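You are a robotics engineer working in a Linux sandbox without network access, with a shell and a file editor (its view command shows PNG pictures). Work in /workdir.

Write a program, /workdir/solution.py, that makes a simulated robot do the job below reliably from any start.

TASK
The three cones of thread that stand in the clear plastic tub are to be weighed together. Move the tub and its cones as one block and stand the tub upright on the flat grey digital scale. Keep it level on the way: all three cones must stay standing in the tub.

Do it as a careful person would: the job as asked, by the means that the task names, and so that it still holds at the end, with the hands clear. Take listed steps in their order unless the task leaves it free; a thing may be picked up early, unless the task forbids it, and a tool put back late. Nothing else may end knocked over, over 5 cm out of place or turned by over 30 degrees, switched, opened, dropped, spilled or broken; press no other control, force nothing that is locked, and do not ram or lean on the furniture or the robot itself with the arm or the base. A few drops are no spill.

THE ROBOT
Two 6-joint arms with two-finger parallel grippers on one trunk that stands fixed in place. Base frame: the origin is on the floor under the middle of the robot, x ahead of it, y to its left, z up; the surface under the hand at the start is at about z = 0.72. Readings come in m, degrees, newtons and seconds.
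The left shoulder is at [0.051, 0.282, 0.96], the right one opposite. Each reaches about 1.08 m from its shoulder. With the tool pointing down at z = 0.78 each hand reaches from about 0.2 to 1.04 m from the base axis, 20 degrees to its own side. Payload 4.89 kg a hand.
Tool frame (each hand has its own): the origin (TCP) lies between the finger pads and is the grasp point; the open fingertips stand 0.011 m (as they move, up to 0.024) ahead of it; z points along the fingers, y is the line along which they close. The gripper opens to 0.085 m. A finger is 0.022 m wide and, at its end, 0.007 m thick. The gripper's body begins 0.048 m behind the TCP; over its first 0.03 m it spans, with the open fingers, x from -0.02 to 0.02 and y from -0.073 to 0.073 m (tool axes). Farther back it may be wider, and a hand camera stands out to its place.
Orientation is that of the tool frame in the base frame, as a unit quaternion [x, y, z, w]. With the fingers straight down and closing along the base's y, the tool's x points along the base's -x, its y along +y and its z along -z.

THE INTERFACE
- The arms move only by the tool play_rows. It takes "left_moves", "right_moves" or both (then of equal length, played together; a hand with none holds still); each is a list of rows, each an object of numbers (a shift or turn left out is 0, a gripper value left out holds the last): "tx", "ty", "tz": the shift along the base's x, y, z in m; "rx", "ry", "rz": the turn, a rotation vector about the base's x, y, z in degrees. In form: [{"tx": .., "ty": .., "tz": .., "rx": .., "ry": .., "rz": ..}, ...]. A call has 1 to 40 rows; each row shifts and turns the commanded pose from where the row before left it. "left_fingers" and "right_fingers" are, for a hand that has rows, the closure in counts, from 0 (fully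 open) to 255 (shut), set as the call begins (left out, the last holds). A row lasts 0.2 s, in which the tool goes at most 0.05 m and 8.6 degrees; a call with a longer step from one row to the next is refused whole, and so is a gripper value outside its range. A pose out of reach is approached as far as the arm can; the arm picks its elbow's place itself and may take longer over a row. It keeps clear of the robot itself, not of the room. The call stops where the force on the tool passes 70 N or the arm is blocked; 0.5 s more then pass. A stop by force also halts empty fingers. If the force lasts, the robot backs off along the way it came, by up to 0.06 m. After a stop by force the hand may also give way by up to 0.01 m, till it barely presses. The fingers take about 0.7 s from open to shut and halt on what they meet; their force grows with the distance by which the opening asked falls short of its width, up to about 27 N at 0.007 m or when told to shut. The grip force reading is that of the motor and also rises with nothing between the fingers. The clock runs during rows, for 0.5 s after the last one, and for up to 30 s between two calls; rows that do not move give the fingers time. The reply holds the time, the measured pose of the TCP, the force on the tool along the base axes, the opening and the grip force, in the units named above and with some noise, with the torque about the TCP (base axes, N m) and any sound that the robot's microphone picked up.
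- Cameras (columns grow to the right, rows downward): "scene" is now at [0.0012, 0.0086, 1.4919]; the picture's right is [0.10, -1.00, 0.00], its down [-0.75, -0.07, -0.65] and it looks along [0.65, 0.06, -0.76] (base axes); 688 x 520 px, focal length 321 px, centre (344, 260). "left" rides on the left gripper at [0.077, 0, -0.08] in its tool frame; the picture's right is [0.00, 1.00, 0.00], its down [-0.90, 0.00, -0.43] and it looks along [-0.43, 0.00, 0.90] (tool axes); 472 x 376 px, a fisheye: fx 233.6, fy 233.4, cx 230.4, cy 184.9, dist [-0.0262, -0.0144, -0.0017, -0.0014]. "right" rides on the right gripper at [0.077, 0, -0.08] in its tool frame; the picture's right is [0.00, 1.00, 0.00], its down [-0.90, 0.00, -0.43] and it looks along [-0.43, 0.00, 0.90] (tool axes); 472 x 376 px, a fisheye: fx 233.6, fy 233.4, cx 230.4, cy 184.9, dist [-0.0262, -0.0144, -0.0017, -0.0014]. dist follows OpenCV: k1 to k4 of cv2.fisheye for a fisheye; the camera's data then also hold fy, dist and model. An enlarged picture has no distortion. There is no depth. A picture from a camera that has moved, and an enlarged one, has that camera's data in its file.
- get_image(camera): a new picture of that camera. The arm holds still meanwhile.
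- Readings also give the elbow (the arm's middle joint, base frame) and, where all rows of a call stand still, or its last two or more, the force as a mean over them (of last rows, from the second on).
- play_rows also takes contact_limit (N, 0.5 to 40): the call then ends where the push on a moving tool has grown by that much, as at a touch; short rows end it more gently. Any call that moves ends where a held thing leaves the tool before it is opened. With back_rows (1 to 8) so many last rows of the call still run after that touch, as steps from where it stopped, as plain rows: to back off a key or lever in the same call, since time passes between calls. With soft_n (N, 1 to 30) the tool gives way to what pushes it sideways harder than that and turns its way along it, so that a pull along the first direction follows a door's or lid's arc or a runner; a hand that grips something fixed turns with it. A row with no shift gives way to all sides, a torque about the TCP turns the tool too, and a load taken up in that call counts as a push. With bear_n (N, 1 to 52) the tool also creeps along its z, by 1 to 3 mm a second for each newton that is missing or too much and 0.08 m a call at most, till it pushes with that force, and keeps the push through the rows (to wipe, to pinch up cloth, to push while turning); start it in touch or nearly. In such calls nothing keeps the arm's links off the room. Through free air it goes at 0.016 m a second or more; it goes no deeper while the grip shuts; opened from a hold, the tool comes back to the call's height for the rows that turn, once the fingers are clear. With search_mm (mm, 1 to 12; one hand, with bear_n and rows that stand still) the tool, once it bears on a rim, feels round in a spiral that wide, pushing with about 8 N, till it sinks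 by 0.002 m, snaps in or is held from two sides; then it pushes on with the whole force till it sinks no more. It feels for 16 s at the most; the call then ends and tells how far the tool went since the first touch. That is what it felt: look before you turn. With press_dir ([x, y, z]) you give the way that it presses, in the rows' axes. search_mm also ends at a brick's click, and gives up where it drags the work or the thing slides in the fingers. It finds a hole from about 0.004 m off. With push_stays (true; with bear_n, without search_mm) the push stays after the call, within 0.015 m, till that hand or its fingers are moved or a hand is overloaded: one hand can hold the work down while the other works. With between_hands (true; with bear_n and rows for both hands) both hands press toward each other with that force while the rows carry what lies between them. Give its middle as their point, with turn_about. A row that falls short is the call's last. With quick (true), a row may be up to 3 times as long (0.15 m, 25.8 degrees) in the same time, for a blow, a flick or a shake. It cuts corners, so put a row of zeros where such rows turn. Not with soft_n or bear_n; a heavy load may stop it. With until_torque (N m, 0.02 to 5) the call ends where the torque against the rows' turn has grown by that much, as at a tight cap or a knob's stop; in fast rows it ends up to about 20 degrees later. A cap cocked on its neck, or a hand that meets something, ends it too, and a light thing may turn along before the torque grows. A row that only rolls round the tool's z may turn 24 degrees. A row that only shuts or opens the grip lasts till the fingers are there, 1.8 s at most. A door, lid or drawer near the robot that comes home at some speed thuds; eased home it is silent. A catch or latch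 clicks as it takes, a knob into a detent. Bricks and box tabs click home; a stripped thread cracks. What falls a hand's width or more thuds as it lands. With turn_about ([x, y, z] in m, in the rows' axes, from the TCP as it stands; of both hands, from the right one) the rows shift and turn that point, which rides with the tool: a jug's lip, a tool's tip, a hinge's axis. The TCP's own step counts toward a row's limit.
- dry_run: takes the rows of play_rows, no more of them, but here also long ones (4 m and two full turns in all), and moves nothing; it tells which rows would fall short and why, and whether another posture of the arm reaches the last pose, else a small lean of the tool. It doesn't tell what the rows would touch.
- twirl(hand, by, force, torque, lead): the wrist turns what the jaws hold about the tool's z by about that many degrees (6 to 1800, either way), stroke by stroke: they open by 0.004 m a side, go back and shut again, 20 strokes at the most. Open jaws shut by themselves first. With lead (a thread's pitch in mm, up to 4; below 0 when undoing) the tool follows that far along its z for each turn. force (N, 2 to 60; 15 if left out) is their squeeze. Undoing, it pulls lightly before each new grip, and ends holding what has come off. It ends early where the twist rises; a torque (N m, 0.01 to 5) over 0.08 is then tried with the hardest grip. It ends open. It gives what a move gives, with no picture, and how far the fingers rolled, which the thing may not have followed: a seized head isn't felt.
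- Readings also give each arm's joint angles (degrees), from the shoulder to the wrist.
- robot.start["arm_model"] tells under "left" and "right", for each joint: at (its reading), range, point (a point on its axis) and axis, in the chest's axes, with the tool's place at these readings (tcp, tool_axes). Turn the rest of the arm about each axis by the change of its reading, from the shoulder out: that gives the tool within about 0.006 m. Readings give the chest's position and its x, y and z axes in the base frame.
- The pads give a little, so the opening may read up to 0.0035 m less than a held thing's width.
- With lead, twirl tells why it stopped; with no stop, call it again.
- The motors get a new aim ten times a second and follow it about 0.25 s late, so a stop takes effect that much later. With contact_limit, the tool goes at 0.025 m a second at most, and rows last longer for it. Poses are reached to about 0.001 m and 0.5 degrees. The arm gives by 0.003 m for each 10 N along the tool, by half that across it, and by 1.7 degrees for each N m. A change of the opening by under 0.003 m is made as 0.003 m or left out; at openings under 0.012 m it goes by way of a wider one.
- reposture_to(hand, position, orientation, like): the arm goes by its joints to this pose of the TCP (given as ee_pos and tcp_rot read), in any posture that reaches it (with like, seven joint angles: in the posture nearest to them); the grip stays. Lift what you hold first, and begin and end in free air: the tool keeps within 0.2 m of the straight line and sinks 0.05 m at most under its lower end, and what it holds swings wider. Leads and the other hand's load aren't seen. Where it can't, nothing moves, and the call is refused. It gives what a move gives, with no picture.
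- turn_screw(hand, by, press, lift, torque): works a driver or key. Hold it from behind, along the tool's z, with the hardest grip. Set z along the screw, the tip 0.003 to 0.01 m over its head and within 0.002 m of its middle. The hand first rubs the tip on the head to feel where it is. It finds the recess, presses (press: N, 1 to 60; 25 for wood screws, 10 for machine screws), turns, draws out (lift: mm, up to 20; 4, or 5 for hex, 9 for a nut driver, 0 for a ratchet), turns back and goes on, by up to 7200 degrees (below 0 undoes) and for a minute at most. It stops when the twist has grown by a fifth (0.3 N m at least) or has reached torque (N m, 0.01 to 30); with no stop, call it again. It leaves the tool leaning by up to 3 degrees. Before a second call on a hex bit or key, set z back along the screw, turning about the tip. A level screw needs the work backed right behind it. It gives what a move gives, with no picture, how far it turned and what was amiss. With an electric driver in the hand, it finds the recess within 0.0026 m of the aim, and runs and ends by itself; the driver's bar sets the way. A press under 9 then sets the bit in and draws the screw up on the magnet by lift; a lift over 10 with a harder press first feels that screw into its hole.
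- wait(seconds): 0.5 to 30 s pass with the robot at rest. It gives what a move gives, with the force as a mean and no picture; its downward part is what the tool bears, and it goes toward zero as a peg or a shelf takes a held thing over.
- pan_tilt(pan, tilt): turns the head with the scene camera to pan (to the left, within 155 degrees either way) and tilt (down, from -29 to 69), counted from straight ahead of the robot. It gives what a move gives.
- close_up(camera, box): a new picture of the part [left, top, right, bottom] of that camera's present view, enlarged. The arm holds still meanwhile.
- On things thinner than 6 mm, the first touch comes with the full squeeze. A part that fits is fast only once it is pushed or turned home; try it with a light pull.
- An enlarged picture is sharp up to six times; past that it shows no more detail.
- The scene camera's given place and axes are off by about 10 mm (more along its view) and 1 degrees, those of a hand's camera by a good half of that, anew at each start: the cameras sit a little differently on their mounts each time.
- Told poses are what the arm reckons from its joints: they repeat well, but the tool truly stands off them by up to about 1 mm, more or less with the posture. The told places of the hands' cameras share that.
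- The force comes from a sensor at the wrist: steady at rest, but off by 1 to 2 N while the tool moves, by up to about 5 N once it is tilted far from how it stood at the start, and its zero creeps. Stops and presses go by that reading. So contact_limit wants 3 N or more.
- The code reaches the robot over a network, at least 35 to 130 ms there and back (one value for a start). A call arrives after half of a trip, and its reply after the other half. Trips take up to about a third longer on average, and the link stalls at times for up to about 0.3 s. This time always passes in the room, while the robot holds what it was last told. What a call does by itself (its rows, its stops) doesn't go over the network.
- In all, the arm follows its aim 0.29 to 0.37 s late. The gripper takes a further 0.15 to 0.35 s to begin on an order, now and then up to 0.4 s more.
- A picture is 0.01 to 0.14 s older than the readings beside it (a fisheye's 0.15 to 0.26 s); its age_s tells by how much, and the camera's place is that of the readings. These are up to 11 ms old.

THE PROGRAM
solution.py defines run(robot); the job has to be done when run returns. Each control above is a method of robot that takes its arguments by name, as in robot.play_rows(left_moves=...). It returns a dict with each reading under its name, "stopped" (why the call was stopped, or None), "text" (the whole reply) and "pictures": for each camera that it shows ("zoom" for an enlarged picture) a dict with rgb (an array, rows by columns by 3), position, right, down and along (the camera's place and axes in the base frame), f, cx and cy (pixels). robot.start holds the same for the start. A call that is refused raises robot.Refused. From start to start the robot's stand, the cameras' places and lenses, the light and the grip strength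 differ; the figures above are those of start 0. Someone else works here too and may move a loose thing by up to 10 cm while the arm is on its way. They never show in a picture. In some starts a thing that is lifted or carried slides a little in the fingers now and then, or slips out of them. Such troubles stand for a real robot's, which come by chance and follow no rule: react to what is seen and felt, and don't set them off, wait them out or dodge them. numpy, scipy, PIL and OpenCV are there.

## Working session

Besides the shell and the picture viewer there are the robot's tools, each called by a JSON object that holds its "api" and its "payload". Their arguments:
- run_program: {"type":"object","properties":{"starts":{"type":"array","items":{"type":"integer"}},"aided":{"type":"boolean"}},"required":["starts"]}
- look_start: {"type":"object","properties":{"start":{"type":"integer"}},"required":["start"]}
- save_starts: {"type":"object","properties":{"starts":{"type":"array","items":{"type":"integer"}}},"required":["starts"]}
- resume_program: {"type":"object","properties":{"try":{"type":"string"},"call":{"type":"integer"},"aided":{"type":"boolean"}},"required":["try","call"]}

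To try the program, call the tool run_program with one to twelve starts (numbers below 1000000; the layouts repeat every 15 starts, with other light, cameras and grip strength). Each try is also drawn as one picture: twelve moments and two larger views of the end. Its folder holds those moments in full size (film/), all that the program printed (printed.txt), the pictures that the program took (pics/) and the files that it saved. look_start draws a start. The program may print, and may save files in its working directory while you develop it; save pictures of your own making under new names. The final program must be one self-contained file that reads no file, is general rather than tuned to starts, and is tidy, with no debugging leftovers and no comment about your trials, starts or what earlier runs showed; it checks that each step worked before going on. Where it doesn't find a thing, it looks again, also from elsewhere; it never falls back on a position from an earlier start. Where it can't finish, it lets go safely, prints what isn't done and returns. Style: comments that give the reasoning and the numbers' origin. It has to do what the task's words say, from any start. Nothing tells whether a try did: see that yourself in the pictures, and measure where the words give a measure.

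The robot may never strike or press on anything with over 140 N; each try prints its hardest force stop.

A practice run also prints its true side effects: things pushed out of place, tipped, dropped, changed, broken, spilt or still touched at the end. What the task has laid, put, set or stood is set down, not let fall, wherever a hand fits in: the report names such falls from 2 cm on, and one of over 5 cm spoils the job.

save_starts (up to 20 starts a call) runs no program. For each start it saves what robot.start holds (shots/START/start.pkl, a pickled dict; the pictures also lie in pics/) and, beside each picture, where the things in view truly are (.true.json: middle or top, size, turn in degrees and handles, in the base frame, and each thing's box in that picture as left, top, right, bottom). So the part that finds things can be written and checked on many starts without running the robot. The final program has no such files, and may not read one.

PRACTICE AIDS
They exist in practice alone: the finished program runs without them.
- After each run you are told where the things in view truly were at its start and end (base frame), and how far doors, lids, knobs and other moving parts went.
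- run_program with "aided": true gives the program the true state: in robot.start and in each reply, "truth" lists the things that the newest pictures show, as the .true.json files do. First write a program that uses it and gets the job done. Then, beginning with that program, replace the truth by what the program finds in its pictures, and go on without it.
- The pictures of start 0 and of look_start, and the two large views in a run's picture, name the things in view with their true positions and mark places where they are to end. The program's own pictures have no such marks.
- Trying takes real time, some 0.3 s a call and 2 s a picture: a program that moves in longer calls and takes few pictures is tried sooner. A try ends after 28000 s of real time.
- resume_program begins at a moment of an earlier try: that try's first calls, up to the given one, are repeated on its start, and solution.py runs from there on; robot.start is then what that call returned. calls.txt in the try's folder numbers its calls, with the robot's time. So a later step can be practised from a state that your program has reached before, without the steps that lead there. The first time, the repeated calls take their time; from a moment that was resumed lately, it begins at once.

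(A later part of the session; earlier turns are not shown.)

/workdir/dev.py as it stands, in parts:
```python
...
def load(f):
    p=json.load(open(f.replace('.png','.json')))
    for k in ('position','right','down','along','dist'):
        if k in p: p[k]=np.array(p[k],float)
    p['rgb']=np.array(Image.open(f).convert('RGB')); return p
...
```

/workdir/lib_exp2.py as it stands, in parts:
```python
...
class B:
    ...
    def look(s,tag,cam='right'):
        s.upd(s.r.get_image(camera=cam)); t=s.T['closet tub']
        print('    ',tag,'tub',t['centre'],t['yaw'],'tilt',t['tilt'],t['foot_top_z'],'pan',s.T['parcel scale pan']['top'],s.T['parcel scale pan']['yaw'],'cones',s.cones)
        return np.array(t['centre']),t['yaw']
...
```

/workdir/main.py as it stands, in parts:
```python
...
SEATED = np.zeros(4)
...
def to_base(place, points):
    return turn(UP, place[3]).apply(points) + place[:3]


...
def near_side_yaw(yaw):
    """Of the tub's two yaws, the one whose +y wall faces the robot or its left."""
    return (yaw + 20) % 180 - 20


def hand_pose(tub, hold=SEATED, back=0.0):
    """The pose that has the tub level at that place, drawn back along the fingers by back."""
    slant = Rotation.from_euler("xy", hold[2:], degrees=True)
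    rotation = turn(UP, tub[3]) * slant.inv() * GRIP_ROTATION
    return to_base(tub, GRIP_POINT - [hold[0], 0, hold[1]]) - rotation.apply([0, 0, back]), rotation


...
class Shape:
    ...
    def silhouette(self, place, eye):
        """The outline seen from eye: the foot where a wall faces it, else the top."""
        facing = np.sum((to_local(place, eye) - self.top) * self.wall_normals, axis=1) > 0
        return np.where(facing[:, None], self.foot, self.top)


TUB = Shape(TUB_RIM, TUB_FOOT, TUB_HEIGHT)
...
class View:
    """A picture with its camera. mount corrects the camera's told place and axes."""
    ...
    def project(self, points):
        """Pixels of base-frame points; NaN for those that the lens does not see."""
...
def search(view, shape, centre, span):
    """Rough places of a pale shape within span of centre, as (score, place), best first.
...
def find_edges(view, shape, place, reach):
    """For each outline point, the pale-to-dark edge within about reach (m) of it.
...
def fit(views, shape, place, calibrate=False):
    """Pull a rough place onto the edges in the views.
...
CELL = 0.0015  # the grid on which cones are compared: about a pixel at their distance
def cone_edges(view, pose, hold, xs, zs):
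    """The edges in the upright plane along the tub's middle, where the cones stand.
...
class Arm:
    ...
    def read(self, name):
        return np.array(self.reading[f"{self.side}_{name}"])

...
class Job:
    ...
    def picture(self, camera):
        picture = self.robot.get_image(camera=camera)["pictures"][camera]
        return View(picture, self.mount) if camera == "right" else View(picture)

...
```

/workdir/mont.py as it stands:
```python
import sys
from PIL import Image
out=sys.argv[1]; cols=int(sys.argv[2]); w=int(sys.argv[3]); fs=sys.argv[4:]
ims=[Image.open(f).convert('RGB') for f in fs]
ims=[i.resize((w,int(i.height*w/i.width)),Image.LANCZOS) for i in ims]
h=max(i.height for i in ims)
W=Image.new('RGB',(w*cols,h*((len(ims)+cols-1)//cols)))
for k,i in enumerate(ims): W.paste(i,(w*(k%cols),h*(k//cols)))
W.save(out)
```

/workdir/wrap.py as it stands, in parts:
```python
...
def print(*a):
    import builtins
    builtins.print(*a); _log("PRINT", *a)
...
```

```bash
cd /workdir && cat runs/011_start7/log.txt | cut -c1-220 | head -150; ls runs/011_start7 runs/011_start7/pics
```

```text
1 play 2.1 - [0.707, -0.2281, 0.983] [0.3, 0.0, -0.4] [-0.01, 0.05, 0.01] 0.0853 0.2 
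2 play 4.4 - [0.5502, -0.3994, 1.0501] [0.6, 0.2, -0.3] [-0.01, 0.09, 0.0] 0.0853 0.1 
3 get_image {'camera': 'scene'}
      truth closet tub [0.948, -0.113, 0.776] 45.0 0 [0.72, 0.832]
    search -> ((0.973, [ 0.73  0.17  0.72 42.  ]), (0.619, [  1.01  -0.2    0.72 150.  ]))
    fit -> ([ 0.7321  0.1756  0.72   44.5208], 0.714, [])
4 dry every row is in reach
5 play 9.5 - [0.7184, 0.1604, 0.9305] [-0.4, 0.0, -0.3] [0.01, -0.07, 0.02] 0.0853 0.0 
6 get_image {'camera': 'right'}
      truth closet tub [0.948, -0.113, 0.776] 45.0 0 [0.72, 0.832]
      truth parcel scale [0.714, 0.177, 0.729] -45.0 0 [0.72, 0.738]
7 dry right hand would fall short: row 1 (row 1: joint 3 at its end (1 is at the shoulder); short by 0.017
8 dry every row is in reach
9 play 12.9 - [0.7162, 0.1691, 0.9303] [0.2, -0.6, 0.2] [0.06, 0.04, 0.03] 0.0853 0.1 
10 get_image {'camera': 'right'}
      truth closet tub [0.948, -0.113, 0.776] 45.0 0 [0.72, 0.832]
      truth parcel scale [0.714, 0.177, 0.729] -45.0 0 [0.72, 0.738]
11 dry right hand would fall short: row 1 (row 1: joint 3 at its end (1 is at the shoulder); short by 0.01 
12 dry every row is in reach
13 play 16.5 - [0.7162, 0.1708, 0.9301] [-0.3, 0.0, 0.4] [-0.02, -0.03, 0.01] 0.0853 0.1 
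14 get_image {'camera': 'right'}
      truth closet tub [0.948, -0.113, 0.776] 45.0 0 [0.72, 0.832]
      truth parcel scale [0.714, 0.177, 0.729] -45.0 0 [0.72, 0.738]
    search -> ((0.992, [ 0.7121  0.1856  0.72   42.    ]))
    fit -> ([ 0.714   0.1782  0.72   44.4553], 1.000, [-0.0057 -0.0011  0.0016  0.0033  0.0107 -0.0021])
    find_button -> [0.6926 0.0787 0.741 ]
    find_button -> [0.6926 0.0773 0.741 ]
    find_button -> [0.6905 0.0794 0.741 ]
    find_button -> None
    find_button -> None
    find_button -> None
15 play 21.0 - [0.5501, -0.4, 1.0511] [0.1, 0.3, -0.1] [-0.05, 0.05, 0.0] 0.0853 0.1 
16 get_image {'camera': 'scene'}
      truth closet tub [0.948, -0.113, 0.776] 45.0 0 [0.72, 0.832]
    search -> ((0.934, [ 0.724   0.1782  0.72   42.    ]), (0.466, [ 0.634   0.0882  0.72   42.    ]))
    fit -> ([ 0.7318  0.1762  0.72   43.769 ], 0.696, [])
17 play 22.1 - [0.5502, -0.3996, 1.05] [-0.2, 0.6, -0.4] [-0.09, -0.01, 0.01] 0.0853 0.1 
18 get_image {'camera': 'scene'}
      truth closet tub [0.948, -0.113, 0.776] 45.0 0 [0.72, 0.832]
    search -> ((0.829, [ 0.95 -0.12  0.72 42.  ]), (0.564, [ 0.58  0.14  0.72 42.  ]))
    fit -> ([ 0.9487 -0.1197  0.72   44.5057], 0.661, [])
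19 dry every row is in reach
20 play 26.2 - [0.8649, -0.0352, 0.9537] [-0.8, 0.2, 0.0] [-0.02, -0.11, 0.03] 0.0853 0.1 
21 get_image {'camera': 'right'}
      truth closet tub [0.948, -0.113, 0.776] 45.0 0 [0.72, 0.832]
      truth parcel scale [0.714, 0.177, 0.729] -45.0 0 [0.72, 0.738]
    search -> ((0.776, [ 0.9487 -0.1097  0.72   42.    ]), (0.507, [ 1.0387 -0.0297  0.72   42.    ]))
    fit -> ([ 0.9484 -0.1103  0.72   44.6294], 0.911, [])
22 dry every row is in reach
23 play 28.3 - [0.865, -0.0354, 0.9534] [-0.5, 0.3, -0.2] [-0.06, -0.07, 0.02] 0.0519 0.0 {'right_fingers': 100}
24 play 29.4 - [0.8733, -0.0343, 0.8842] [-0.1, 0.4, -0.6] [-0.06, -0.04, 0.02] 0.0519 0.2 
25 get_image {'camera': 'right'}
      truth closet tub [0.948, -0.113, 0.776] 45.0 0 [0.72, 0.832]
      truth parcel scale [0.714, 0.177, 0.729] -45.0 0 [0.72, 0.738]
    fit -> ([ 0.9456 -0.1145  0.72   44.4766], 0.339, [])
PRINT Trying again: the tub is no longer where it was seen.
26 dry every row is in reach
27 play 30.9 - [0.8637, -0.0248, 0.9537] [0.4, 0.4, -0.7] [-0.07, 0.05, -0.02] 0.0524 0.1 
28 get_image {'camera': 'right'}
      truth closet tub [0.948, -0.113, 0.776] 45.0 0 [0.72, 0.832]
      truth parcel scale [0.714, 0.177, 0.729] -45.0 0 [0.72, 0.738]
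    search -> ((0.742, [ 0.9384 -0.1103  0.72   48.    ]), (0.544, [ 1.0384 -0.0303  0.72   42.    ]))
    fit -> ([ 0.947  -0.1117  0.72   44.5972], 0.893, [])
29 dry every row is in reach
30 play 32.4 - [0.8638, -0.0248, 0.9535] [0.2, 0.3, -0.9] [-0.06, 0.02, -0.01] 0.0524 0.2 {'right_fingers': 100}
31 play 33.8 - [0.8716, -0.0355, 0.8847] [-0.6, 0.3, 0.1] [-0.03, -0.09, 0.03] 0.0519 0.0 
32 get_image {'camera': 'right'}
      truth closet tub [0.948, -0.113, 0.776] 45.0 0 [0.72, 0.832]
      truth parcel scale [0.714, 0.177, 0.729] -45.0 0 [0.72, 0.738]
    fit -> ([ 0.9458 -0.1145  0.72   44.5761], 0.589, [])
33 play 38.2 - [0.883, -0.0466, 0.7982] [0.0, 0.2, 0.1] [-0.02, 0.01, 0.02] 0.0519 0.2 {'contact_limit': 4}
34 play 40.6 STOP [0.8844, -0.0475, 0.7855] [-0.5, 0.2, 0.2] [-0.02, -0.06, 0.02] 0.0519 0.0 {'contact_limit': 3}
35 play 43.0 - [0.8839, -0.0477, 0.7858] [0.2, 0.7, -0.1] [-0.22, -0.37, 0.18] 0.012 20.9 {'right_fingers': 255}
36 get_image {'camera': 'right'}
      truth closet tub [0.946, -0.113, 0.776] 45.0 0 [0.72, 0.832]
      truth parcel scale [0.714, 0.177, 0.729] -45.0 0 [0.72, 0.738]
37 play 45.0 - [0.8824, -0.0478, 0.7975] [0.0, 0.5, -5.6] [0.28, 0.32, 0.0] 0.0116 20.4 
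38 get_image {'camera': 'right'}
      truth closet tub [0.945, -0.113, 0.786] 45.0 1 [0.727, 0.844]
      truth parcel scale [0.714, 0.177, 0.729] -45.0 0 [0.72, 0.738]
    measure_hold -> ([0. 0. 1. 0.], 0.892)
    check True [ 0.9454 -0.1109  0.7294 44.9883] gap 0.208
39 play 48.5 - [0.8611, -0.0771, 0.7976] [0.2, 0.9, -5.1] [0.08, 0.49, -0.02] 0.0116 20.3 {'contact_limit': 4}
40 get_image {'camera': 'right'}
      truth closet tub [0.944, -0.112, 0.788] 68.0 0 [0.731, 0.844]
      truth parcel scale [0.714, 0.177, 0.729] -45.0 0 [0.72, 0.738]
    measure_hold -> ([0. 0. 1. 0.], 0.679)
    check True [ 0.9455 -0.1109  0.7317 68.1204] gap 0.178
41 play 51.6 - [0.8544, -0.1124, 0.7972] [-0.1, 0.5, -5.5] [-0.05, 0.47, 0.01] 0.0116 20.4 {'contact_limit': 4}
42 get_image {'camera': 'right'}
      truth closet tub [0.945, -0.112, 0.787] 91.0 0 [0.731, 0.844]
      truth parcel scale [0.714, 0.177, 0.729] -45.0 0 [0.72, 0.738]
    measure_hold -> ([ 0.     -0.0015  0.      0.    ], 0.499)
    check True [ 0.9463 -0.1107  0.7301 90.9844] gap 0.160
43 play 54.7 - [0.8633, -0.1474, 0.7998] [0.3, 0.0, -4.9] [-0.2, 0.52, 0.02] 0.0116 20.3 {'contact_limit': 4}
44 get_image {'camera': 'right'}
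      truth closet tub [0.946, -0.112, 0.788] 114.0 1 [0.73, 0.846]
      truth parcel scale [0.714, 0.177, 0.729] -45.0 0 [0.72, 0.738]
    measure_hold -> ([0. 0. 1. 0.], 0.564)
    check True [  0.9453  -0.111    0.7329 114.0123] gap 0.156
45 play 57.7 - [0.8802, -0.1739, 0.7982] [0.3, 0.0, -4.6] [-0.36, 0.42, 0.01] 0.0116 20.0 {'contact_limit': 4}
46 get_image {'camera': 'right'}
      truth closet tub [0.945, -0.112, 0.788] 135.0 0 [0.732, 0.844]
      truth parcel scale [0.714, 0.177, 0.729] -45.0 0 [0.72, 0.738]
    measure_hold -> ([0. 0. 1. 0.], 0.556)
    check True [  0.945   -0.1104   0.732  134.5783] gap 0.165
47 play 61.4 - [0.8646, -0.1305, 0.7977] [0.5, -0.4, -4.6] [-0.3, 0.44, 0.03] 0.012 20.1 {'contact_limit': 4}
48 get_image {'camera': 'right'}
      truth closet tub [0.93, -0.068, 0.788] 135.0 0 [0.731, 0.844]
      truth parcel scale [0.714, 0.177, 0.729] -45.0 0 [0.72, 0.738]
    measure_hold -> ([0. 0. 1. 0.], 0.555)
    check True [  0.9294  -0.067    0.7315 134.5783] gap 0.123
49 play 64.9 - [0.849, -0.0883, 0.798] [0.3, -0.5, -4.5] [-0.27, 0.4, 0.03] 0.012 20.6 {'contact_limit': 4}
50 get_image {'camera': 'right'}
      truth closet tub [0.914, -0.026, 0.788] 135.0 0 [0.731, 0.844]
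      truth parcel scale [0.714, 0.177, 0.729] -45.0 0 [0.72, 0.738]
    measure_hold -> ([0. 0. 1. 0.], 0.550)
    check True [  0.9138  -0.0248   0.7318 134.5783] gap 0.082
51 get_image {'camera': 'scene'}
      truth closet tub [0.914, -0.026, 0.788] 135.0 0 [0.731, 0.844]
      truth parcel scale [0.714, 0.177, 0.729] -45.0 0 [0.72, 0.738]
    search -> ((0.931, [ 0.7318  0.1762  0.72   48.    ]), (0.468, [ 0.6318  0.0862  0.72   42.    ]))
    fit -> ([ 0.7322  0.1756  0.72   44.646 ], 0.679, [])
52 play 68.4 - [0.8332, -0.0476, 0.7982] [0.6, -0.8, -4.4] [-0.24, 0.46, 0.04] 0.012 20.2 {'contact_limit': 4}
53 get_image {'camera': 'right'}
      truth closet tub [0.898, 0.015, 0.788] 135.0 0 [0.732, 0.844]
      truth parcel scale [0.714, 0.177, 0.729] -45.0 0 [0.72, 0.738]
    measure_hold -> ([0. 0. 1. 0.], 0.557)
    check True [  0.898    0.0159   0.732  134.5783] gap 0.042
54 get_image {'camera': 'scene'}
      truth closet tub [0.898, 0.015, 0.788] 135.0 0 [0.731, 0.844]
      truth parcel scale [0.714, 0.177, 0.729] -45.0 0 [0.72, 0.738]
    search -> ((0.931, [ 0.7318  0.1762  0.72   48.    ]), (0.466, [ 0.6318  0.0862  0.72   42.    ]))
    fit -> ([ 0.7322  0.1757  0.72   44.6394], 0.696, [])
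55 play 71.3 - [0.8324, -0.047, 0.8189] [-0.1, -0.4, -5.4] [-0.27, 0.35, 0.02] 0.012 20.1 
56 get_image {'camera': 'right'}
      truth closet tub [0.898, 0.015, 0.808] 135.0 0 [0.752, 0.865]
      truth parcel scale [0.714, 0.177, 0.729] -45.0 0 [0.72, 0.738]
    measure_hold -> ([0. 0. 1. 0.], 0.558)
    check True [  0.8972   0.0165   0.7527 134.5783] gap 0.041
57 get_image {'camera': 'scene'}
      truth closet tub [0.898, 0.015, 0.808] 135.0 0 [0.752, 0.865]
      truth parcel scale [0.714, 0.177, 0.729] -45.0 0 [0.72, 0.738]
    search -> ((0.929, [ 0.7318  0.1762  0.72   48.    ]), (0.472, [ 0.6318  0.0862  0.72   42.    ]))
    fit -> ([ 0.7321  0.1755  0.72   44.699 ], 0.679, [])
58 play 74.0 - [0.8175, -0.0323, 0.8187] [0.3, -0.4, -4.8] [-0.27, 0.4, 0.02] 0.012 20.0 {'contact_limit': 4}
59 get_image {'camera': 'right'}
      truth closet tub [0.883, 0.03, 0.808] 135.0 0 [0.752, 0.865]
      truth parcel scale [0.714, 0.177, 0.729] -45.0 0 [0.72, 0.738]
    measure_hold -> ([0. 0. 1. 0.], 0.540)
runs/011_start7:
calls.txt
film
film.png
log.txt
pics
printed.txt
solution.py

runs/011_start7/pics:
000_left.json
000_left.png
000_right.json
000_right.png
000_scene.json
000_scene.png
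003_scene.json
003_scene.png
007_right.json
007_right.png
011_right.json
011_right.png
016_right.json
016_right.png
018_scene.json
018_scene.png
020_scene.json
020_scene.png
023_right.json
023_right.png
028_right.json
028_right.png
031_right.json
031_right.png
036_right.json
036_right.png
041_right.json
041_right.png
043_right.json
043_right.png
046_right.json
046_right.png
048_right.json
048_right.png
051_right.json
051_right.png
053_right.json
053_right.png
056_right.json
056_right.png
058_right.json
058_right.png
059_scene.json
059_scene.png
061_right.json
061_right.png
062_scene.json
062_scene.png
064_right.json
064_right.png
065_scene.json
065_scene.png
067_right.json
067_right.png
068_scene.json
068_scene.png
070_right.json
070_right.png
072_right.json
072_right.png
075_right.json
075_right.png
077_right.json
077_right.png
080_right.json
080_right.png
082_right.json
082_right.png
085_right.json
085_right.png
087_right.json
087_right.png
090_right.json
090_right.png
092_right.json
092_right.png
094_right.json
094_right.png
104_right.json
104_right.png
```

```bash
cd /workdir && cat t1.py | head -60; cat dev.py; python mont.py /tmp/m1.png 3 472 runs/011_start7/pics/023_right.png runs/011_start7/pics/028_right.png runs/011_start7/pics/031_right.png runs/011_start7/pics/036_right.png runs/011_start7/pics/041_right.png runs/011_start7/pics/104_right.png; grep -h "fit ->\|PRINT" runs/01[01]_start*/log.txt | head -120
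```

```text
import sys,time,json,glob; sys.path.insert(0,'/workdir/parts')
import vis; from vis import *; import dev
np.set_printoptions(precision=1,suppress=True,linewidth=200)
TUB=Shape((0.291,0.211,0.045),(0.235,0.15,0.03),0.112); SC=Shape((0.22,0.17,0.02),(0.22,0.17,0.02),0.018)
def draw(v,sh,pl,seen,k=2):
    im=cv2.resize(v.picture['rgb'],None,fx=k,fy=k,interpolation=cv2.INTER_CUBIC)
    for q in v.project(to_base(pl,sh.silhouette(pl,v.eye)[0])):
        if np.isfinite(q).all(): cv2.circle(im,tuple(np.rint(q*k-.5).astype(int).tolist()),2,(0,255,0),-1)
    for q in seen[1]: cv2.circle(im,tuple(np.rint(q*k-.5).astype(int).tolist()),1,(255,0,0),-1)
    return im
def recs(d):
    R=json.load(open(d+'/rec.json')); F=[f for f in sorted(glob.glob(d+'/pics/*.png')) if '/000_' not in f]
    assert len(R)==len(F)
    for r,f in zip(R,F): r['f']=f; r['cam']=f.split('_')[-1][:-4]; r['T']={t['name']:t for t in r['truth']}
    return R
def err(pl,t,y0): return np.r_[1000*(pl[:2]-t['centre'][:2]),(pl[3]-t['yaw']-y0+90)%180-90]
if __name__=='__main__':
  ims=[]
  for s in (1,3,5,7,9,11):
    R=recs(f'runs/009_start{s}'); S=R[0]['T']['parcel scale']; T=R[0]['T']['closet tub']
    sv=View(dev.load(R[0]['f'])); sc,pl=search(sv,SC,(0.75,0),0.5,0.72)[0]
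    V=[View(dev.load(r['f'])) for r in R if r['tag']=='scaleview']
    t0=time.time()
    sc2,pl=search(V[1],SC,pl,0.13,0.72)[0]
    pl2,sh,m=fit(V,SC,pl,np.zeros(6),(0.03,0.02,0.01,0.005,0.003))
    print(s,'scale %.2f %.2f'%(sc,sc2),err(pl2,S,90),'share %.2f'%sh,'mount',m[:3]*1000,np.degrees(m[3:]),'rms %.2f'%(1000*np.median(np.abs(vis.LAST[1]))),'%.1fs'%(time.time()-t0))
    if s in (7,9): ims.append(draw(V[0],SC,pl2,vis.LAST[0][0]))
    for r in R:
        if r['cam']=='right' and r['tag'] in('tubview','hover','out','end'):
            v=View(dev.load(r['f']),m); T=r['T'].get('closet tub')
            if not T: continue
            z=T['foot_top_z'][0]
            sc,pl=search(v,TUB,np.array(T['centre'])+[0.033,0.026,0],0.13,z)[0] if r['tag'] in ('tubview','end') else (0,np.r_[np.array(T['centre'][:2])+[0.003,-0.004],z,T['yaw']+1])
            pl2,sh,_=fit([v],TUB,pl)
            print('    ',r['tag'],'%.2f'%sc,err(pl,T,0),err(pl2,T,0),'share %.2f'%sh,'rms %.2f'%(1000*np.median(np.abs(vis.LAST[1]))))
            if s in (9,11) and r['tag']!='tubview' or s==7 and r['tag']=='tubview' and len(ims)<2: ims.append(draw(v,TUB,pl2,vis.LAST[0][0]))
  while len(ims)%3: ims.append(ims[0]*0)
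  cv2.imwrite('/tmp/a.png',cv2.resize(np.vstack([np.hstack(ims[i:i+3]) for i in range(0,len(ims),3)])[...,::-1],None,fx=.7,fy=.7,interpolation=cv2.INTER_AREA))
import json,numpy as np,cv2
from PIL import Image
def load(f):
    p=json.load(open(f.replace('.png','.json')))
    for k in ('position','right','down','along','dist'):
        if k in p: p[k]=np.array(p[k],float)
    p['rgb']=np.array(Image.open(f).convert('RGB')); return p
def proj(p,X):
    d=np.asarray(X,float)-p['position']
    x,y,z=d@p['right'],d@p['down'],d@p['along']
    if p.get('model')=='fisheye':
        r=np.hypot(x,y)+1e-12; t=np.arctan2(r,z); k=p['dist']
        td=t*(1+k[0]*t**2+k[1]*t**4+k[2]*t**6+k[3]*t**8)
        return np.stack([p['cx']+p['f']*td*x/r,p['cy']+p['fy']*td*y/r],-1)
    return np.stack([p['cx']+p['f']*x/z,p['cy']+p['f']*y/z],-1)
def ortho(p,c,yaw,z,half=(0.2,0.15),res=0.0005,grid=True):
    a=np.radians(yaw); u=np.array([np.cos(a),np.sin(a),0]); v=np.array([-np.sin(a),np.cos(a),0])
    xs=np.arange(-half[0],half[0],res); ys=np.arange(half[1],-half[1],-res)
    X=np.array([c[0],c[1],z])+xs[None,:,None]*u+ys[:,None,None]*v
    uv=proj(p,X).astype(np.float32)-0.5
    im=cv2.remap(p['rgb'],uv[...,0],uv[...,1],cv2.INTER_CUBIC)
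    if grid:
        for x in np.arange(-0.3,0.31,0.05):
            i=int(round((x+half[0])/res)); 
            if 0<=i<im.shape[1]: im[::4,i]=(255,255,0)
            j=int(round((half[1]-x)/res))
            if 0<=j<im.shape[0]: im[j,::4]=(255,255,0)
    return im
PRINT Not done, the tub is not known to stand on the scale: the scale was not found.
    fit -> ([ 0.6784  0.1425  0.72   45.4971], 1.000, [0.0002 0.0004 0.0032 0.0029 0.0003 0.0055])
    fit -> ([ 0.6927  0.1341  0.72   44.7477], 0.786, [])
    fit -> ([ 0.9129 -0.1448  0.72   45.9511], 0.875, [])
    fit -> ([ 0.9115 -0.1464  0.72   45.3876], 0.893, [])
    fit -> ([ 0.9094 -0.1484  0.72   45.8993], 0.696, [])
PRINT The tub has slid in the fingers; setting it down.
    fit -> ([ 0.9105 -0.1447  0.72   69.0335], 0.875, [])
    fit -> ([ 0.9109 -0.1461  0.72   69.0034], 0.589, [])
PRINT The tub has slid in the fingers; setting it down.
    fit -> ([ 0.9101 -0.1443  0.72   69.647 ], 0.875, [])
    fit -> ([ 0.9106 -0.1462  0.72   69.5572], 0.554, [])
PRINT The tub has slid in the fingers; setting it down.
    fit -> ([  0.9096  -0.1433   0.72   115.8813], 0.911, [])
    fit -> ([  0.9101  -0.1438   0.72   116.2519], 0.482, [])
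PRINT The tub has slid in the fingers; setting it down.
    fit -> ([  0.911   -0.1426   0.72   136.1801], 0.893, [])
    fit -> ([  0.9068  -0.1388   0.72   136.123 ], 0.500, [])
    fit -> ([ 0.6927  0.134   0.72   44.7696], 0.786, [])
    fit -> ([ 0.6927  0.134   0.72   44.8179], 0.786, [])
    fit -> ([ 0.6927  0.134   0.72   44.7848], 0.786, [])
PRINT The tub has slid in the fingers; setting it down.
    fit -> ([  0.8503  -0.0021   0.72   136.1103], 0.857, [])
    fit -> ([  0.8501  -0.001    0.72   136.6591], 0.571, [])
    fit -> ([ 0.6926  0.1339  0.72   44.7815], 0.786, [])
PRINT The tub has slid in the fingers; setting it down.
    fit -> ([  0.8481  -0.0024   0.72   137.2103], 0.821, [])
    fit -> ([  0.849   -0.0006   0.72   137.2035], 0.589, [])
    fit -> ([ 0.6927  0.1339  0.72   44.7695], 0.786, [])
PRINT The tub has slid in the fingers; setting it down.
    fit -> ([  0.8466  -0.0027   0.72   138.2942], 0.839, [])
    fit -> ([  0.8468  -0.0018   0.72   138.4546], 0.607, [])
    fit -> ([ 0.6926  0.1339  0.72   44.8438], 0.786, [])
PRINT The tub has slid in the fingers; setting it down.
    fit -> ([  0.8439  -0.0034   0.72   138.8645], 0.875, [])
    fit -> ([  0.8441  -0.0027   0.72   138.9549], 0.643, [])
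    fit -> ([ 0.6927  0.134   0.72   44.7779], 0.786, [])
PRINT The tub has slid in the fingers; setting it down.
    fit -> ([  0.8409  -0.0059   0.72   139.71  ], 0.839, [])
    fit -> ([  0.8408  -0.0053   0.72   139.9264], 0.643, [])
PRINT Trying again: the right hand did not get where it was sent.
    fit -> ([  0.8408  -0.006    0.72   139.9101], 0.857, [])
    fit -> ([  0.8417  -0.0054   0.72   140.0727], 0.589, [])
    fit -> ([ 0.6927  0.1339  0.72   44.806 ], 0.786, [])
PRINT The tub has slid in the fingers; setting it down.
    fit -> ([  0.8388  -0.0079   0.72   140.3965], 0.893, [])
    fit -> ([  0.8389  -0.0076   0.72   140.4976], 0.589, [])
    fit -> ([ 0.6926  0.1339  0.72   44.8253], 0.786, [])
PRINT The tub has slid in the fingers; setting it down.
    fit -> ([  0.8362  -0.0105   0.72   141.1415], 0.875, [])
    fit -> ([  0.8342  -0.0112   0.72   142.3116], 0.536, [])
    fit -> ([ 0.6924  0.1338  0.72   44.8425], 0.786, [])
PRINT The tub has slid in the fingers; setting it down.
    fit -> ([  0.8315  -0.0144   0.72   141.8906], 0.893, [])
    fit -> ([  0.8316  -0.0141   0.72   141.7928], 0.589, [])
    fit -> ([ 0.6926  0.1339  0.72   44.7946], 0.786, [])
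PRINT The tub has slid in the fingers; setting it down.
    fit -> ([  0.8276  -0.0188   0.72   142.7706], 0.893, [])
    fit -> ([  0.8273  -0.0187   0.72   142.773 ], 0.554, [])
    fit -> ([ 0.6926  0.1339  0.72   44.8249], 0.786, [])
PRINT The tub has slid in the fingers; setting it down.
PRINT Not done, the tub is not known to stand on the scale: the tub would not stay in the grip.
    fit -> ([ 0.6431  0.1063  0.72   45.    ], 1.000, [ 0.0042 -0.0005 -0.0054  0.001  -0.0015  0.0002])
    fit -> ([ 0.6522  0.0941  0.72   46.118 ], 0.946, [])
    fit -> ([ 0.8768 -0.1836  0.72   44.955 ], 0.893, [])
    fit -> ([ 0.8754 -0.1816  0.72   45.0698], 0.893, [])
    fit -> ([ 0.8742 -0.1838  0.72   45.2996], 0.714, [])
PRINT The tub has slid in the fingers; setting it down.
    fit -> ([  0.8639  -0.1525   0.72   134.7824], 0.911, [])
    fit -> ([  0.8642  -0.1516   0.72   134.3953], 0.625, [])
    fit -> ([ 0.6517  0.0936  0.72   45.9626], 0.839, [])
    fit -> ([ 0.6518  0.0935  0.72   45.9937], 0.839, [])
    fit -> ([ 0.6517  0.0938  0.72   46.2035], 0.911, [])
    fit -> ([ 0.6517  0.0938  0.72   46.1845], 0.911, [])
    fit -> ([ 0.6516  0.0939  0.72   46.0854], 0.875, [])
    fit -> ([ 0.6519  0.0936  0.72   46.0054], 0.857, [])
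    fit -> ([  0.658    0.1184   0.738  135.0983], 0.929, [])
PRINT The tub stands on the scale; 3 of 3 cones are seen standing in it.
    fit -> ([ 0.7223  0.1711  0.72   46.1142], 0.804, [])
    fit -> ([ 0.7135  0.1768  0.72   45.4281], 1.000, [-0.0027 -0.0001  0.001   0.0027  0.0071  0.0002])
    fit -> ([ 0.7224  0.1715  0.72   46.238 ], 0.804, [])
    fit -> ([ 0.966  -0.1255  0.72   49.1147], 0.321, [])
    fit -> ([ 0.9489 -0.1102  0.72   45.5568], 0.893, [])
    fit -> ([ 0.9464 -0.1099  0.72   45.6028], 0.911, [])
    fit -> ([ 0.9467 -0.1125  0.72   45.6786], 0.643, [])
    fit -> ([ 0.7221  0.1708  0.72   46.2118], 0.804, [])
    fit -> ([ 0.7225  0.1711  0.72   46.1832], 0.821, [])
    fit -> ([ 0.7227  0.1711  0.72   46.1648], 0.839, [])
    fit -> ([ 0.7221  0.1709  0.72   46.231 ], 0.804, [])
    fit -> ([  0.723    0.1916   0.738  135.9902], 0.875, [])
PRINT The tub stands on the scale; -1 of 3 cones are seen standing in it.
    fit -> ([ 0.6922  0.1335  0.72   44.8523], 0.786, [])
    fit -> ([ 0.6781  0.1417  0.72   45.1182], 1.000, [ 0.0008  0.0015  0.0035 -0.0013  0.0056  0.0023])
    fit -> ([ 0.6924  0.1339  0.72   44.799 ], 0.786, [])
    fit -> ([ 0.9298 -0.1593  0.72   41.3663], 0.500, [])
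    fit -> ([ 0.913  -0.1457  0.72   45.0739], 0.875, [])
    fit -> ([ 0.913  -0.1469  0.72   45.3725], 0.893, [])
    fit -> ([ 0.9083 -0.15    0.72   45.3553], 0.625, [])
    fit -> ([ 0.6926  0.134   0.72   44.7539], 0.786, [])
    fit -> ([ 0.6926  0.1339  0.72   44.7901], 0.786, [])
    fit -> ([ 0.6926  0.134   0.72   44.7363], 0.786, [])
    fit -> ([ 0.6927  0.134   0.72   44.7553], 0.786, [])
    fit -> ([ 0.6926  0.1339  0.72   44.7579], 0.786, [])
    fit -> ([  0.6934   0.1523   0.738  135.0786], 0.911, [])
PRINT The tub stands on the scale; -1 of 3 cones are seen standing in it.
    fit -> ([ 0.6522  0.0941  0.72   46.0317], 0.964, [])
    fit -> ([ 0.6434  0.1065  0.72   45.292 ], 1.000, [ 0.0035 -0.0001 -0.0054  0.0022 -0.0045  0.0028])
    fit -> ([ 0.6523  0.0941  0.72   46.1577], 0.946, [])
    fit -> ([ 0.8914 -0.1986  0.72   45.3851], 0.482, [])
    fit -> ([ 0.878  -0.1809  0.72   45.3775], 0.875, [])
    fit -> ([ 0.8761 -0.1811  0.72   45.3078], 0.893, [])
    fit -> ([ 0.8746 -0.1837  0.72   45.4256], 0.679, [])
PRINT The tub has slid in the fingers; setting it down for a fresh grip.
    fit -> ([  0.8551  -0.1173   0.72   135.4004], 0.857, [])
    fit -> ([  0.8556  -0.1168   0.72   135.249 ], 0.589, [])
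    fit -> ([ 0.6519  0.0936  0.72   46.0464], 0.982, [])
    fit -> ([ 0.6519  0.0935  0.72   45.9924], 0.857, [])
    fit -> ([ 0.6518  0.0939  0.72   46.3378], 0.911, [])
    fit -> ([ 0.6517  0.0938  0.72   46.1822], 0.875, [])
    fit -> ([  0.6574   0.1197   0.738  135.8045], 0.929, [])
```

View /tmp/m1.png

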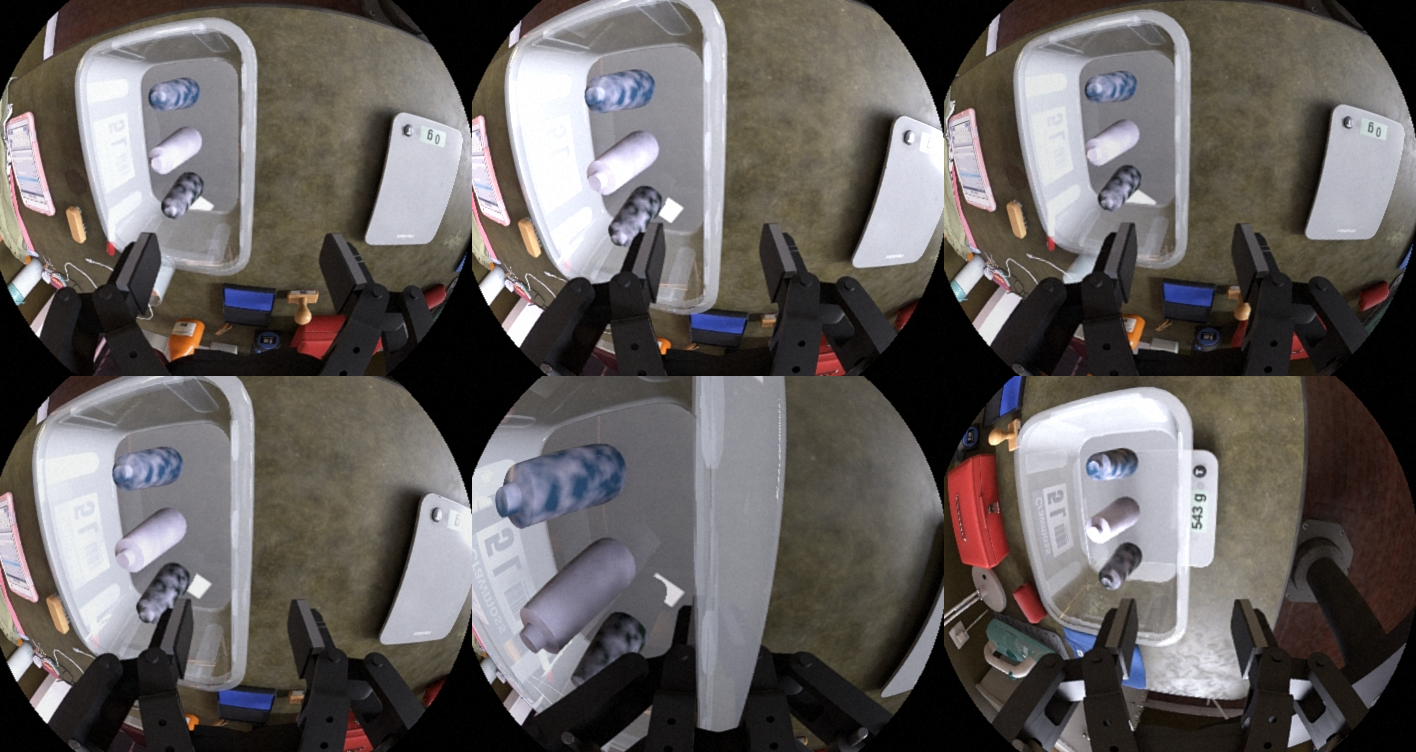

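```bash
cd /workdir && cat > t5.py <<'EOF'
import main; from main import *; import dev, re, glob
np.set_printoptions(precision=1,suppress=True,linewidth=220)
def draw(v,sh,pl,reach=0.005,k=2):
    im=cv2.resize(v.picture['rgb'],None,fx=k,fy=k,interpolation=cv2.INTER_CUBIC)
    for q in v.project(to_base(pl,sh.silhouette(pl,v.eye))):
        if np.isfinite(q).all(): cv2.circle(im,tuple(np.rint(q*k-.5).astype(int).tolist()),2,(0,255,0),-1)
    for q in find_edges(v,sh,pl,reach)[1]: cv2.circle(im,tuple(np.rint(q*k-.5).astype(int).tolist()),1,(255,0,0),-1)
    return im
if __name__=='__main__':
    m=np.array([-0.0057,-0.0011,0.0016,0.0033,0.0107,-0.0021])
    ims=[]
    for f,p0 in (('028',[0.9484,-0.1103,0.72,44.63]),('036',[0.947,-0.1117,0.72,44.6])):
        v=View(dev.load(f'runs/011_start7/pics/{f}_right.png'),m)
        pl,sh,_=fit([v],TUB,np.array(p0))
        pts,edges,out=find_edges(v,TUB,pl,0.01)
        miss=np.sum((v.project(to_base(pl,pts))-edges)*out,axis=1)
        print(pl,sh,len(pts),miss*1000)
        ims.append(draw(v,TUB,pl,0.01))
    cv2.imwrite('/tmp/a.png',np.hstack(ims)[...,::-1])
EOF
python t5.py
```

```text
[ 0.9 -0.1  0.7 44.5] 0.3392857142857143 36 [-9.2 -5.3  0.6  0.  -1.   0.   0.5  0.   0.  -0.2  0.  -0.2  0.  -0.2  0.2  0.1  0.   0.   0.   0.   2.1  4.8  4.8  4.2  4.2  3.6  3.6  3.7  3.7  3.8  3.9  5.3  5.4  4.9  4.1  3.6]
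[ 0.9 -0.1  0.7 44.5] 0.5892857142857143 36 [ 0.   0.  -2.1 -0.4  0.5  0.   0.   0.2 -0.2  0.2 -0.2  0.2  0.  -0.1  0.1  0.1  0.1  0.   1.8  9.1  3.6  3.   3.   2.4  2.4  2.4  2.4  2.4  2.5  2.5  2.6  4.   4.7  2.8  2.4  2.7]
```

View /tmp/a.png

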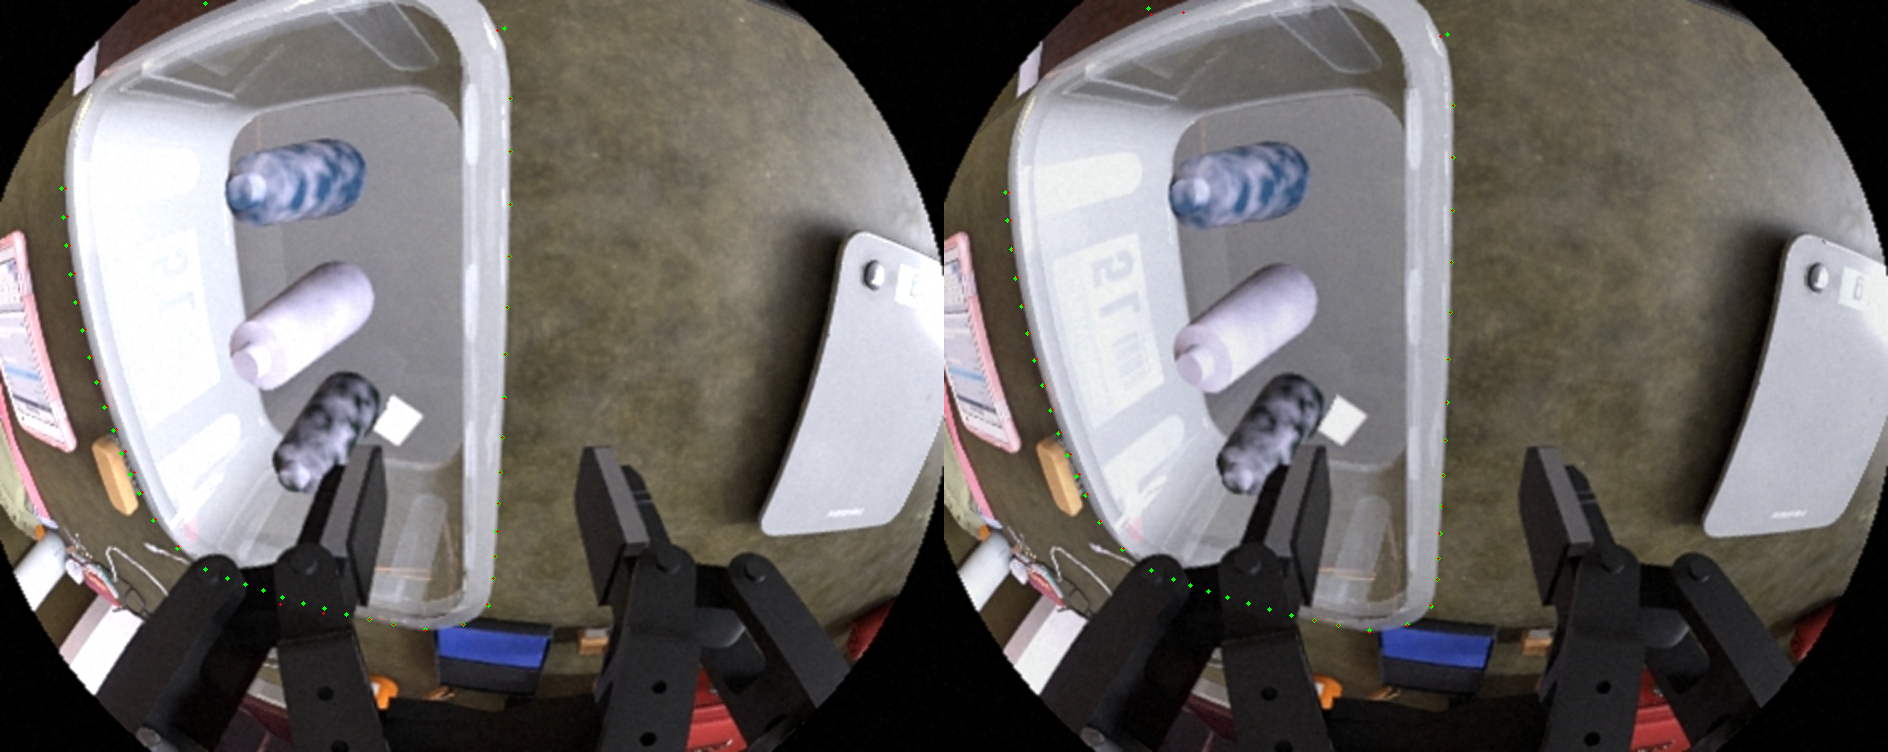

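```bash
cd /workdir && cat > t6.py <<'EOF'
import main; from main import *; import dev, re, glob, json
np.set_printoptions(precision=4,suppress=True,linewidth=220)
def parse(d):
    """list of (file, truth dict, following log lines) for each picture; mount"""
    F=[f for f in sorted(glob.glob(d+'/pics/*.png')) if '/000_' not in f]
    L=open(d+'/log.txt').read().split('\n'); out=[]; mount=None; last=None
    for l in L:
        if re.match(r'\d+ play',l): last=[float(x) for x in re.search(r'\[([^\]]*)\]',l).group(1).split(',')]
        if re.match(r'\d+ get_image',l): out.append(dict(f=F[len(out)],T={},log=[],pos=last))
        elif out and 'truth' in l:
            m=re.match(r'\s+truth (.*?) (\[.*?\]) (\S+) (\S+) (\[.*\])',l); out[-1]['T'][m.group(1)]=np.r_[json.loads(m.group(2))[:2],json.loads(m.group(5))[0],float(m.group(3))]
        elif out and l.startswith('    '):
            out[-1]['log'].append(l)
            m=re.match(r'\s+fit -> .*, \[(.+)\]\)',l)
            if m: mount=np.array(m.group(1).split(),float)
    return out,mount
if __name__=='__main__':
  for d in sorted(glob.glob('runs/01[01]_start*')):
    try: R,m=parse(d)
    except Exception as e: print(d,e); continue
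    for r in R:
        if 'right' in r['f'] and r['log'] and 'fit' in r['log'][0] and 'closet tub' in r['T']:
            v=View(dev.load(r['f']),m); T=r['T']['closet tub']; res=[]
            for off in ([0,0,0,0],[0.05,0.05,0,0],[-0.05,-0.05,0,0],[0.06,-0.06,0,0]):
                S=search(v,TUB,T+off,0.13); pl,sh,_=fit([v],TUB,S[0][1]); res.append('%.2f/%.2f sh %.2f err %4.1f %4.1f'%(S[0][0],S[1][0] if len(S)>1 else 0,sh,1000*np.linalg.norm((pl-T)[:2]),(pl[3]-T[3]+90)%180-90))
            print(r['f'][5:],' | '.join(res))
EOF
python t6.py
```

```text
010_start11/pics/029_right.png 0.63/0.39 sh 0.70 err  2.6  1.0 | 0.63/0.39 sh 0.70 err  2.6  1.0 | 0.63/0.33 sh 0.70 err  2.6  1.0 | 0.63/0.39 sh 0.70 err  2.6  1.0
010_start11/pics/053_right.png 0.54/0.49 sh 0.59 err  1.4 -0.1 | 0.54/0.49 sh 0.59 err  1.4 -0.1 | 0.54/0.32 sh 0.59 err  1.4 -0.1 | 0.54/0.43 sh 0.59 err  1.4 -0.1
010_start11/pics/076_right.png 0.53/0.45 sh 0.55 err  1.4  0.5 | 0.53/0.45 sh 0.55 err  1.4  0.5 | 0.53/0.31 sh 0.55 err  1.4  0.5 | 0.53/0.43 sh 0.55 err  1.4  0.5
010_start11/pics/103_right.png 0.50/0.48 sh 0.30 err 151.0 -75.9 | 0.48/0.40 sh 0.36 err 114.1  0.5 | 0.48/0.48 sh 0.41 err 85.5  0.8 | 0.46/0.40 sh 0.43 err 82.0  0.1
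010_start11/pics/127_right.png 0.51/0.38 sh 0.38 err 85.8 -0.8 | 0.51/0.38 sh 0.38 err 85.8 -0.8 | 0.51/0.45 sh 0.38 err 85.8 -0.8 | 0.51/0.38 sh 0.38 err 85.8 -0.8
010_start11/pics/163_right.png 0.52/0.50 sh 0.38 err 85.3  8.0 | 0.52/0.50 sh 0.38 err 85.3  8.0 | 0.52/0.50 sh 0.38 err 85.3  8.0 | 0.52/0.50 sh 0.38 err 85.3  8.0
010_start11/pics/186_right.png 0.57/0.49 sh 0.39 err 86.0  7.5 | 0.57/0.49 sh 0.39 err 86.0  7.5 | 0.57/0.49 sh 0.39 err 86.0  7.5 | 0.57/0.49 sh 0.39 err 86.0  7.5
010_start11/pics/209_right.png 0.56/0.53 sh 0.43 err 85.9  5.3 | 0.56/0.53 sh 0.43 err 85.9  5.3 | 0.56/0.53 sh 0.43 err 85.9  5.3 | 0.56/0.53 sh 0.43 err 85.9  5.3
010_start11/pics/232_right.png 0.55/0.55 sh 0.46 err 86.9  4.1 | 0.55/0.55 sh 0.46 err 86.9  4.1 | 0.55/0.55 sh 0.46 err 86.9  4.1 | 0.55/0.55 sh 0.46 err 86.9  4.1
010_start11/pics/255_right.png 0.56/0.54 sh 0.48 err 85.3  2.0 | 0.56/0.54 sh 0.48 err 85.3  2.0 | 0.56/0.54 sh 0.48 err 85.3  2.0 | 0.56/0.54 sh 0.48 err 85.3  2.0
010_start11/pics/265_right.png 0.57/0.55 sh 0.46 err 87.3  2.2 | 0.57/0.55 sh 0.46 err 87.3  2.2 | 0.57/0.55 sh 0.46 err 87.3  2.2 | 0.57/0.55 sh 0.46 err 87.3  2.2
010_start11/pics/288_right.png 0.57/0.54 sh 0.41 err 87.8  1.8 | 0.57/0.54 sh 0.41 err 87.8  1.8 | 0.57/0.54 sh 0.41 err 87.8  1.8 | 0.57/0.54 sh 0.41 err 87.8  1.8
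010_start11/pics/309_right.png 0.57/0.56 sh 0.45 err 89.6  0.1 | 0.57/0.56 sh 0.45 err 89.6  0.1 | 0.57/0.56 sh 0.45 err 89.6  0.1 | 0.57/0.56 sh 0.45 err 89.6  0.1
010_start11/pics/331_right.png 0.58/0.58 sh 0.38 err 45.7 80.4 | 0.58/0.58 sh 0.38 err 45.7 80.4 | 0.58/0.58 sh 0.38 err 45.7 80.4 | 0.58/0.58 sh 0.38 err 45.7 80.4
010_start11/pics/353_right.png 0.56/0.54 sh 0.45 err 86.8  0.5 | 0.56/0.54 sh 0.45 err 86.8  0.5 | 0.56/0.54 sh 0.45 err 86.8  0.5 | 0.56/0.54 sh 0.45 err 86.8  0.5
010_start3/pics/029_right.png 0.62/0.42 sh 0.71 err  2.9  0.4 | 0.62/0.42 sh 0.71 err  2.9  0.4 | 0.62/0.33 sh 0.71 err  2.9  0.4 | 0.62/0.42 sh 0.71 err  2.9  0.4
010_start3/pics/064_right.png 0.51/0.40 sh 0.55 err 80.0 -1.8 | 0.51/0.40 sh 0.55 err 80.0 -1.8 | 0.51/0.44 sh 0.55 err 80.0 -1.8 | 0.51/0.40 sh 0.55 err 80.0 -1.8
011_start1/pics/031_right.png 0.64/0.51 sh 0.64 err  1.6  0.6 | 0.64/0.51 sh 0.64 err  1.6  0.6 | 0.64/0.30 sh 0.64 err  1.6  0.6 | 0.64/0.38 sh 0.64 err  1.6  0.6
011_start11/pics/029_right.png 0.63/0.39 sh 0.64 err  4.4  0.4 | 0.63/0.39 sh 0.64 err  4.4  0.4 | 0.63/0.35 sh 0.64 err  4.4  0.4 | 0.63/0.39 sh 0.64 err  4.4  0.4
011_start3/pics/029_right.png 0.61/0.41 sh 0.68 err  2.5  0.5 | 0.61/0.41 sh 0.68 err  2.5  0.5 | 0.61/0.32 sh 0.68 err  2.5  0.5 | 0.61/0.41 sh 0.68 err  2.5  0.5
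011_start3/pics/066_right.png 0.60/0.40 sh 0.50 err 81.6  2.6 | 0.60/0.34 sh 0.50 err 81.6  2.6 | 0.60/0.42 sh 0.50 err 81.6  2.6 | 0.60/0.20 sh 0.50 err 81.6  2.6
011_start7/pics/028_right.png 0.62/0.47 sh 0.41 err  7.1 -0.6 | 0.62/0.47 sh 0.41 err  7.1 -0.6 | 0.62/0.33 sh 0.41 err  7.1 -0.6 | 0.62/0.38 sh 0.41 err  7.1 -0.6
011_start7/pics/036_right.png 0.63/0.45 sh 0.55 err  2.5 -0.5 | 0.63/0.45 sh 0.55 err  2.5 -0.5 | 0.63/0.35 sh 0.55 err  2.5 -0.5 | 0.63/0.37 sh 0.55 err  2.5 -0.5
```

```bash
cd /workdir && cat > t7.py <<'EOF'
from t6 import *
def rect(v,tub,xs=(-80,80),zs=(-15,85)):
    x,z=np.meshgrid(np.arange(*xs)*CELL,np.arange(*zs)*CELL)
    uv=v.project(to_base(tub,np.dstack([x,0*x,z]))).astype(np.float32)-.5
    return cv2.remap(v.picture['rgb'],uv[...,0],uv[...,1],cv2.INTER_CUBIC)[::-1]
def place_of(line):
    m=re.match(r'\s+fit -> \(\[(.*?)\]',line); p=np.array(m.group(1).split(),float); p[3]=near_side_yaw(p[3]); return p
ims=[]
for d in ['runs/010_start3']+sorted(glob.glob('runs/011_start*')):
    R,m=parse(d); first=None; row=[]
    for r in R:
        if 'right' not in r['f'] or not r['log']: continue
        if 'search' in r['log'][0] and r['log'][1].endswith('[])'):
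            v=View(dev.load(r['f']),m); tub=place_of(r['log'][1]); look=v,tub
            if first is None: first=look
            res=[]
            for c in (-47,0,47):
                pat=cone_edges(first[0],hand_pose(first[1]),SEATED,(c-23,c+23),(0,72))
                e=cone_edges(v,hand_pose(tub),SEATED,(c-33,c+33),(-4,76))
                _,mt,_,loc=cv2.minMaxLoc(cv2.matchTemplate(e,pat,cv2.TM_CCORR_NORMED)); res.append('%.2f %d %d'%(mt,loc[0]-10,loc[1]-4))
            print(r['f'],'look',res); row.append(rect(v,tub))
        elif 'fit' in r['log'][0]:
            v=View(dev.load(r['f']),m)
            pat=cone_edges(look[0],hand_pose(look[1]),SEATED,(-67,67),(0,72))
            e=cone_edges(v,hand_pose(look[1]),SEATED,(-137,137),(-20,92))
            M=cv2.matchTemplate(e,pat,cv2.TM_CCORR_NORMED); _,mt,_,loc=cv2.minMaxLoc(M)
            M2=M.copy(); M2[:,max(0,loc[0]-6):loc[0]+7]=0
            print(r['f'],'hover %.2f'%mt,loc[0]-70,loc[1]-20,'second %.2f'%M2.max()); row.append(rect(v,look[1]))
    row=row[-6:]
    while len(row)<6: row.append(row[0]*0)
    ims.append(np.hstack(row))
cv2.imwrite('/tmp/a.png',cv2.resize(np.vstack(ims)[...,::-1],None,fx=1.8,fy=1.8))
EOF
python t7.py
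```

```text
runs/010_start3/pics/021_right.png look ['0.99 0 0', '1.00 0 0', '0.99 0 0']Traceback (most recent call last):
  File "/workdir/t7.py", line 21, in <module>
    print(r['f'],'look',res); row.append(rect(v,tub))
                                         ~~~~^^^^^^^
  File "/workdir/t7.py", line 4, in rect
    uv=v.project(to_base(tub,np.dstack([x,0*x,z]))).astype(np.float32)-.5
                 ~~~~~~~^^^^^^^^^^^^^^^^^^^^^^^^^^
  File "/workdir/main.py", line 66, in to_base
    return turn(UP, place[3]).apply(points) + place[:3]
           ~~~~~~~~~~~~~~~~~~~~~~~~^^^^^^^^
  File "scipy/spatial/transform/_rotation.pyx", line 2580, in scipy.spatial.transform._rotation.Rotation.apply
ValueError: Expected input of shape (3,) or (P, 3), got (100, 160, 3).
```

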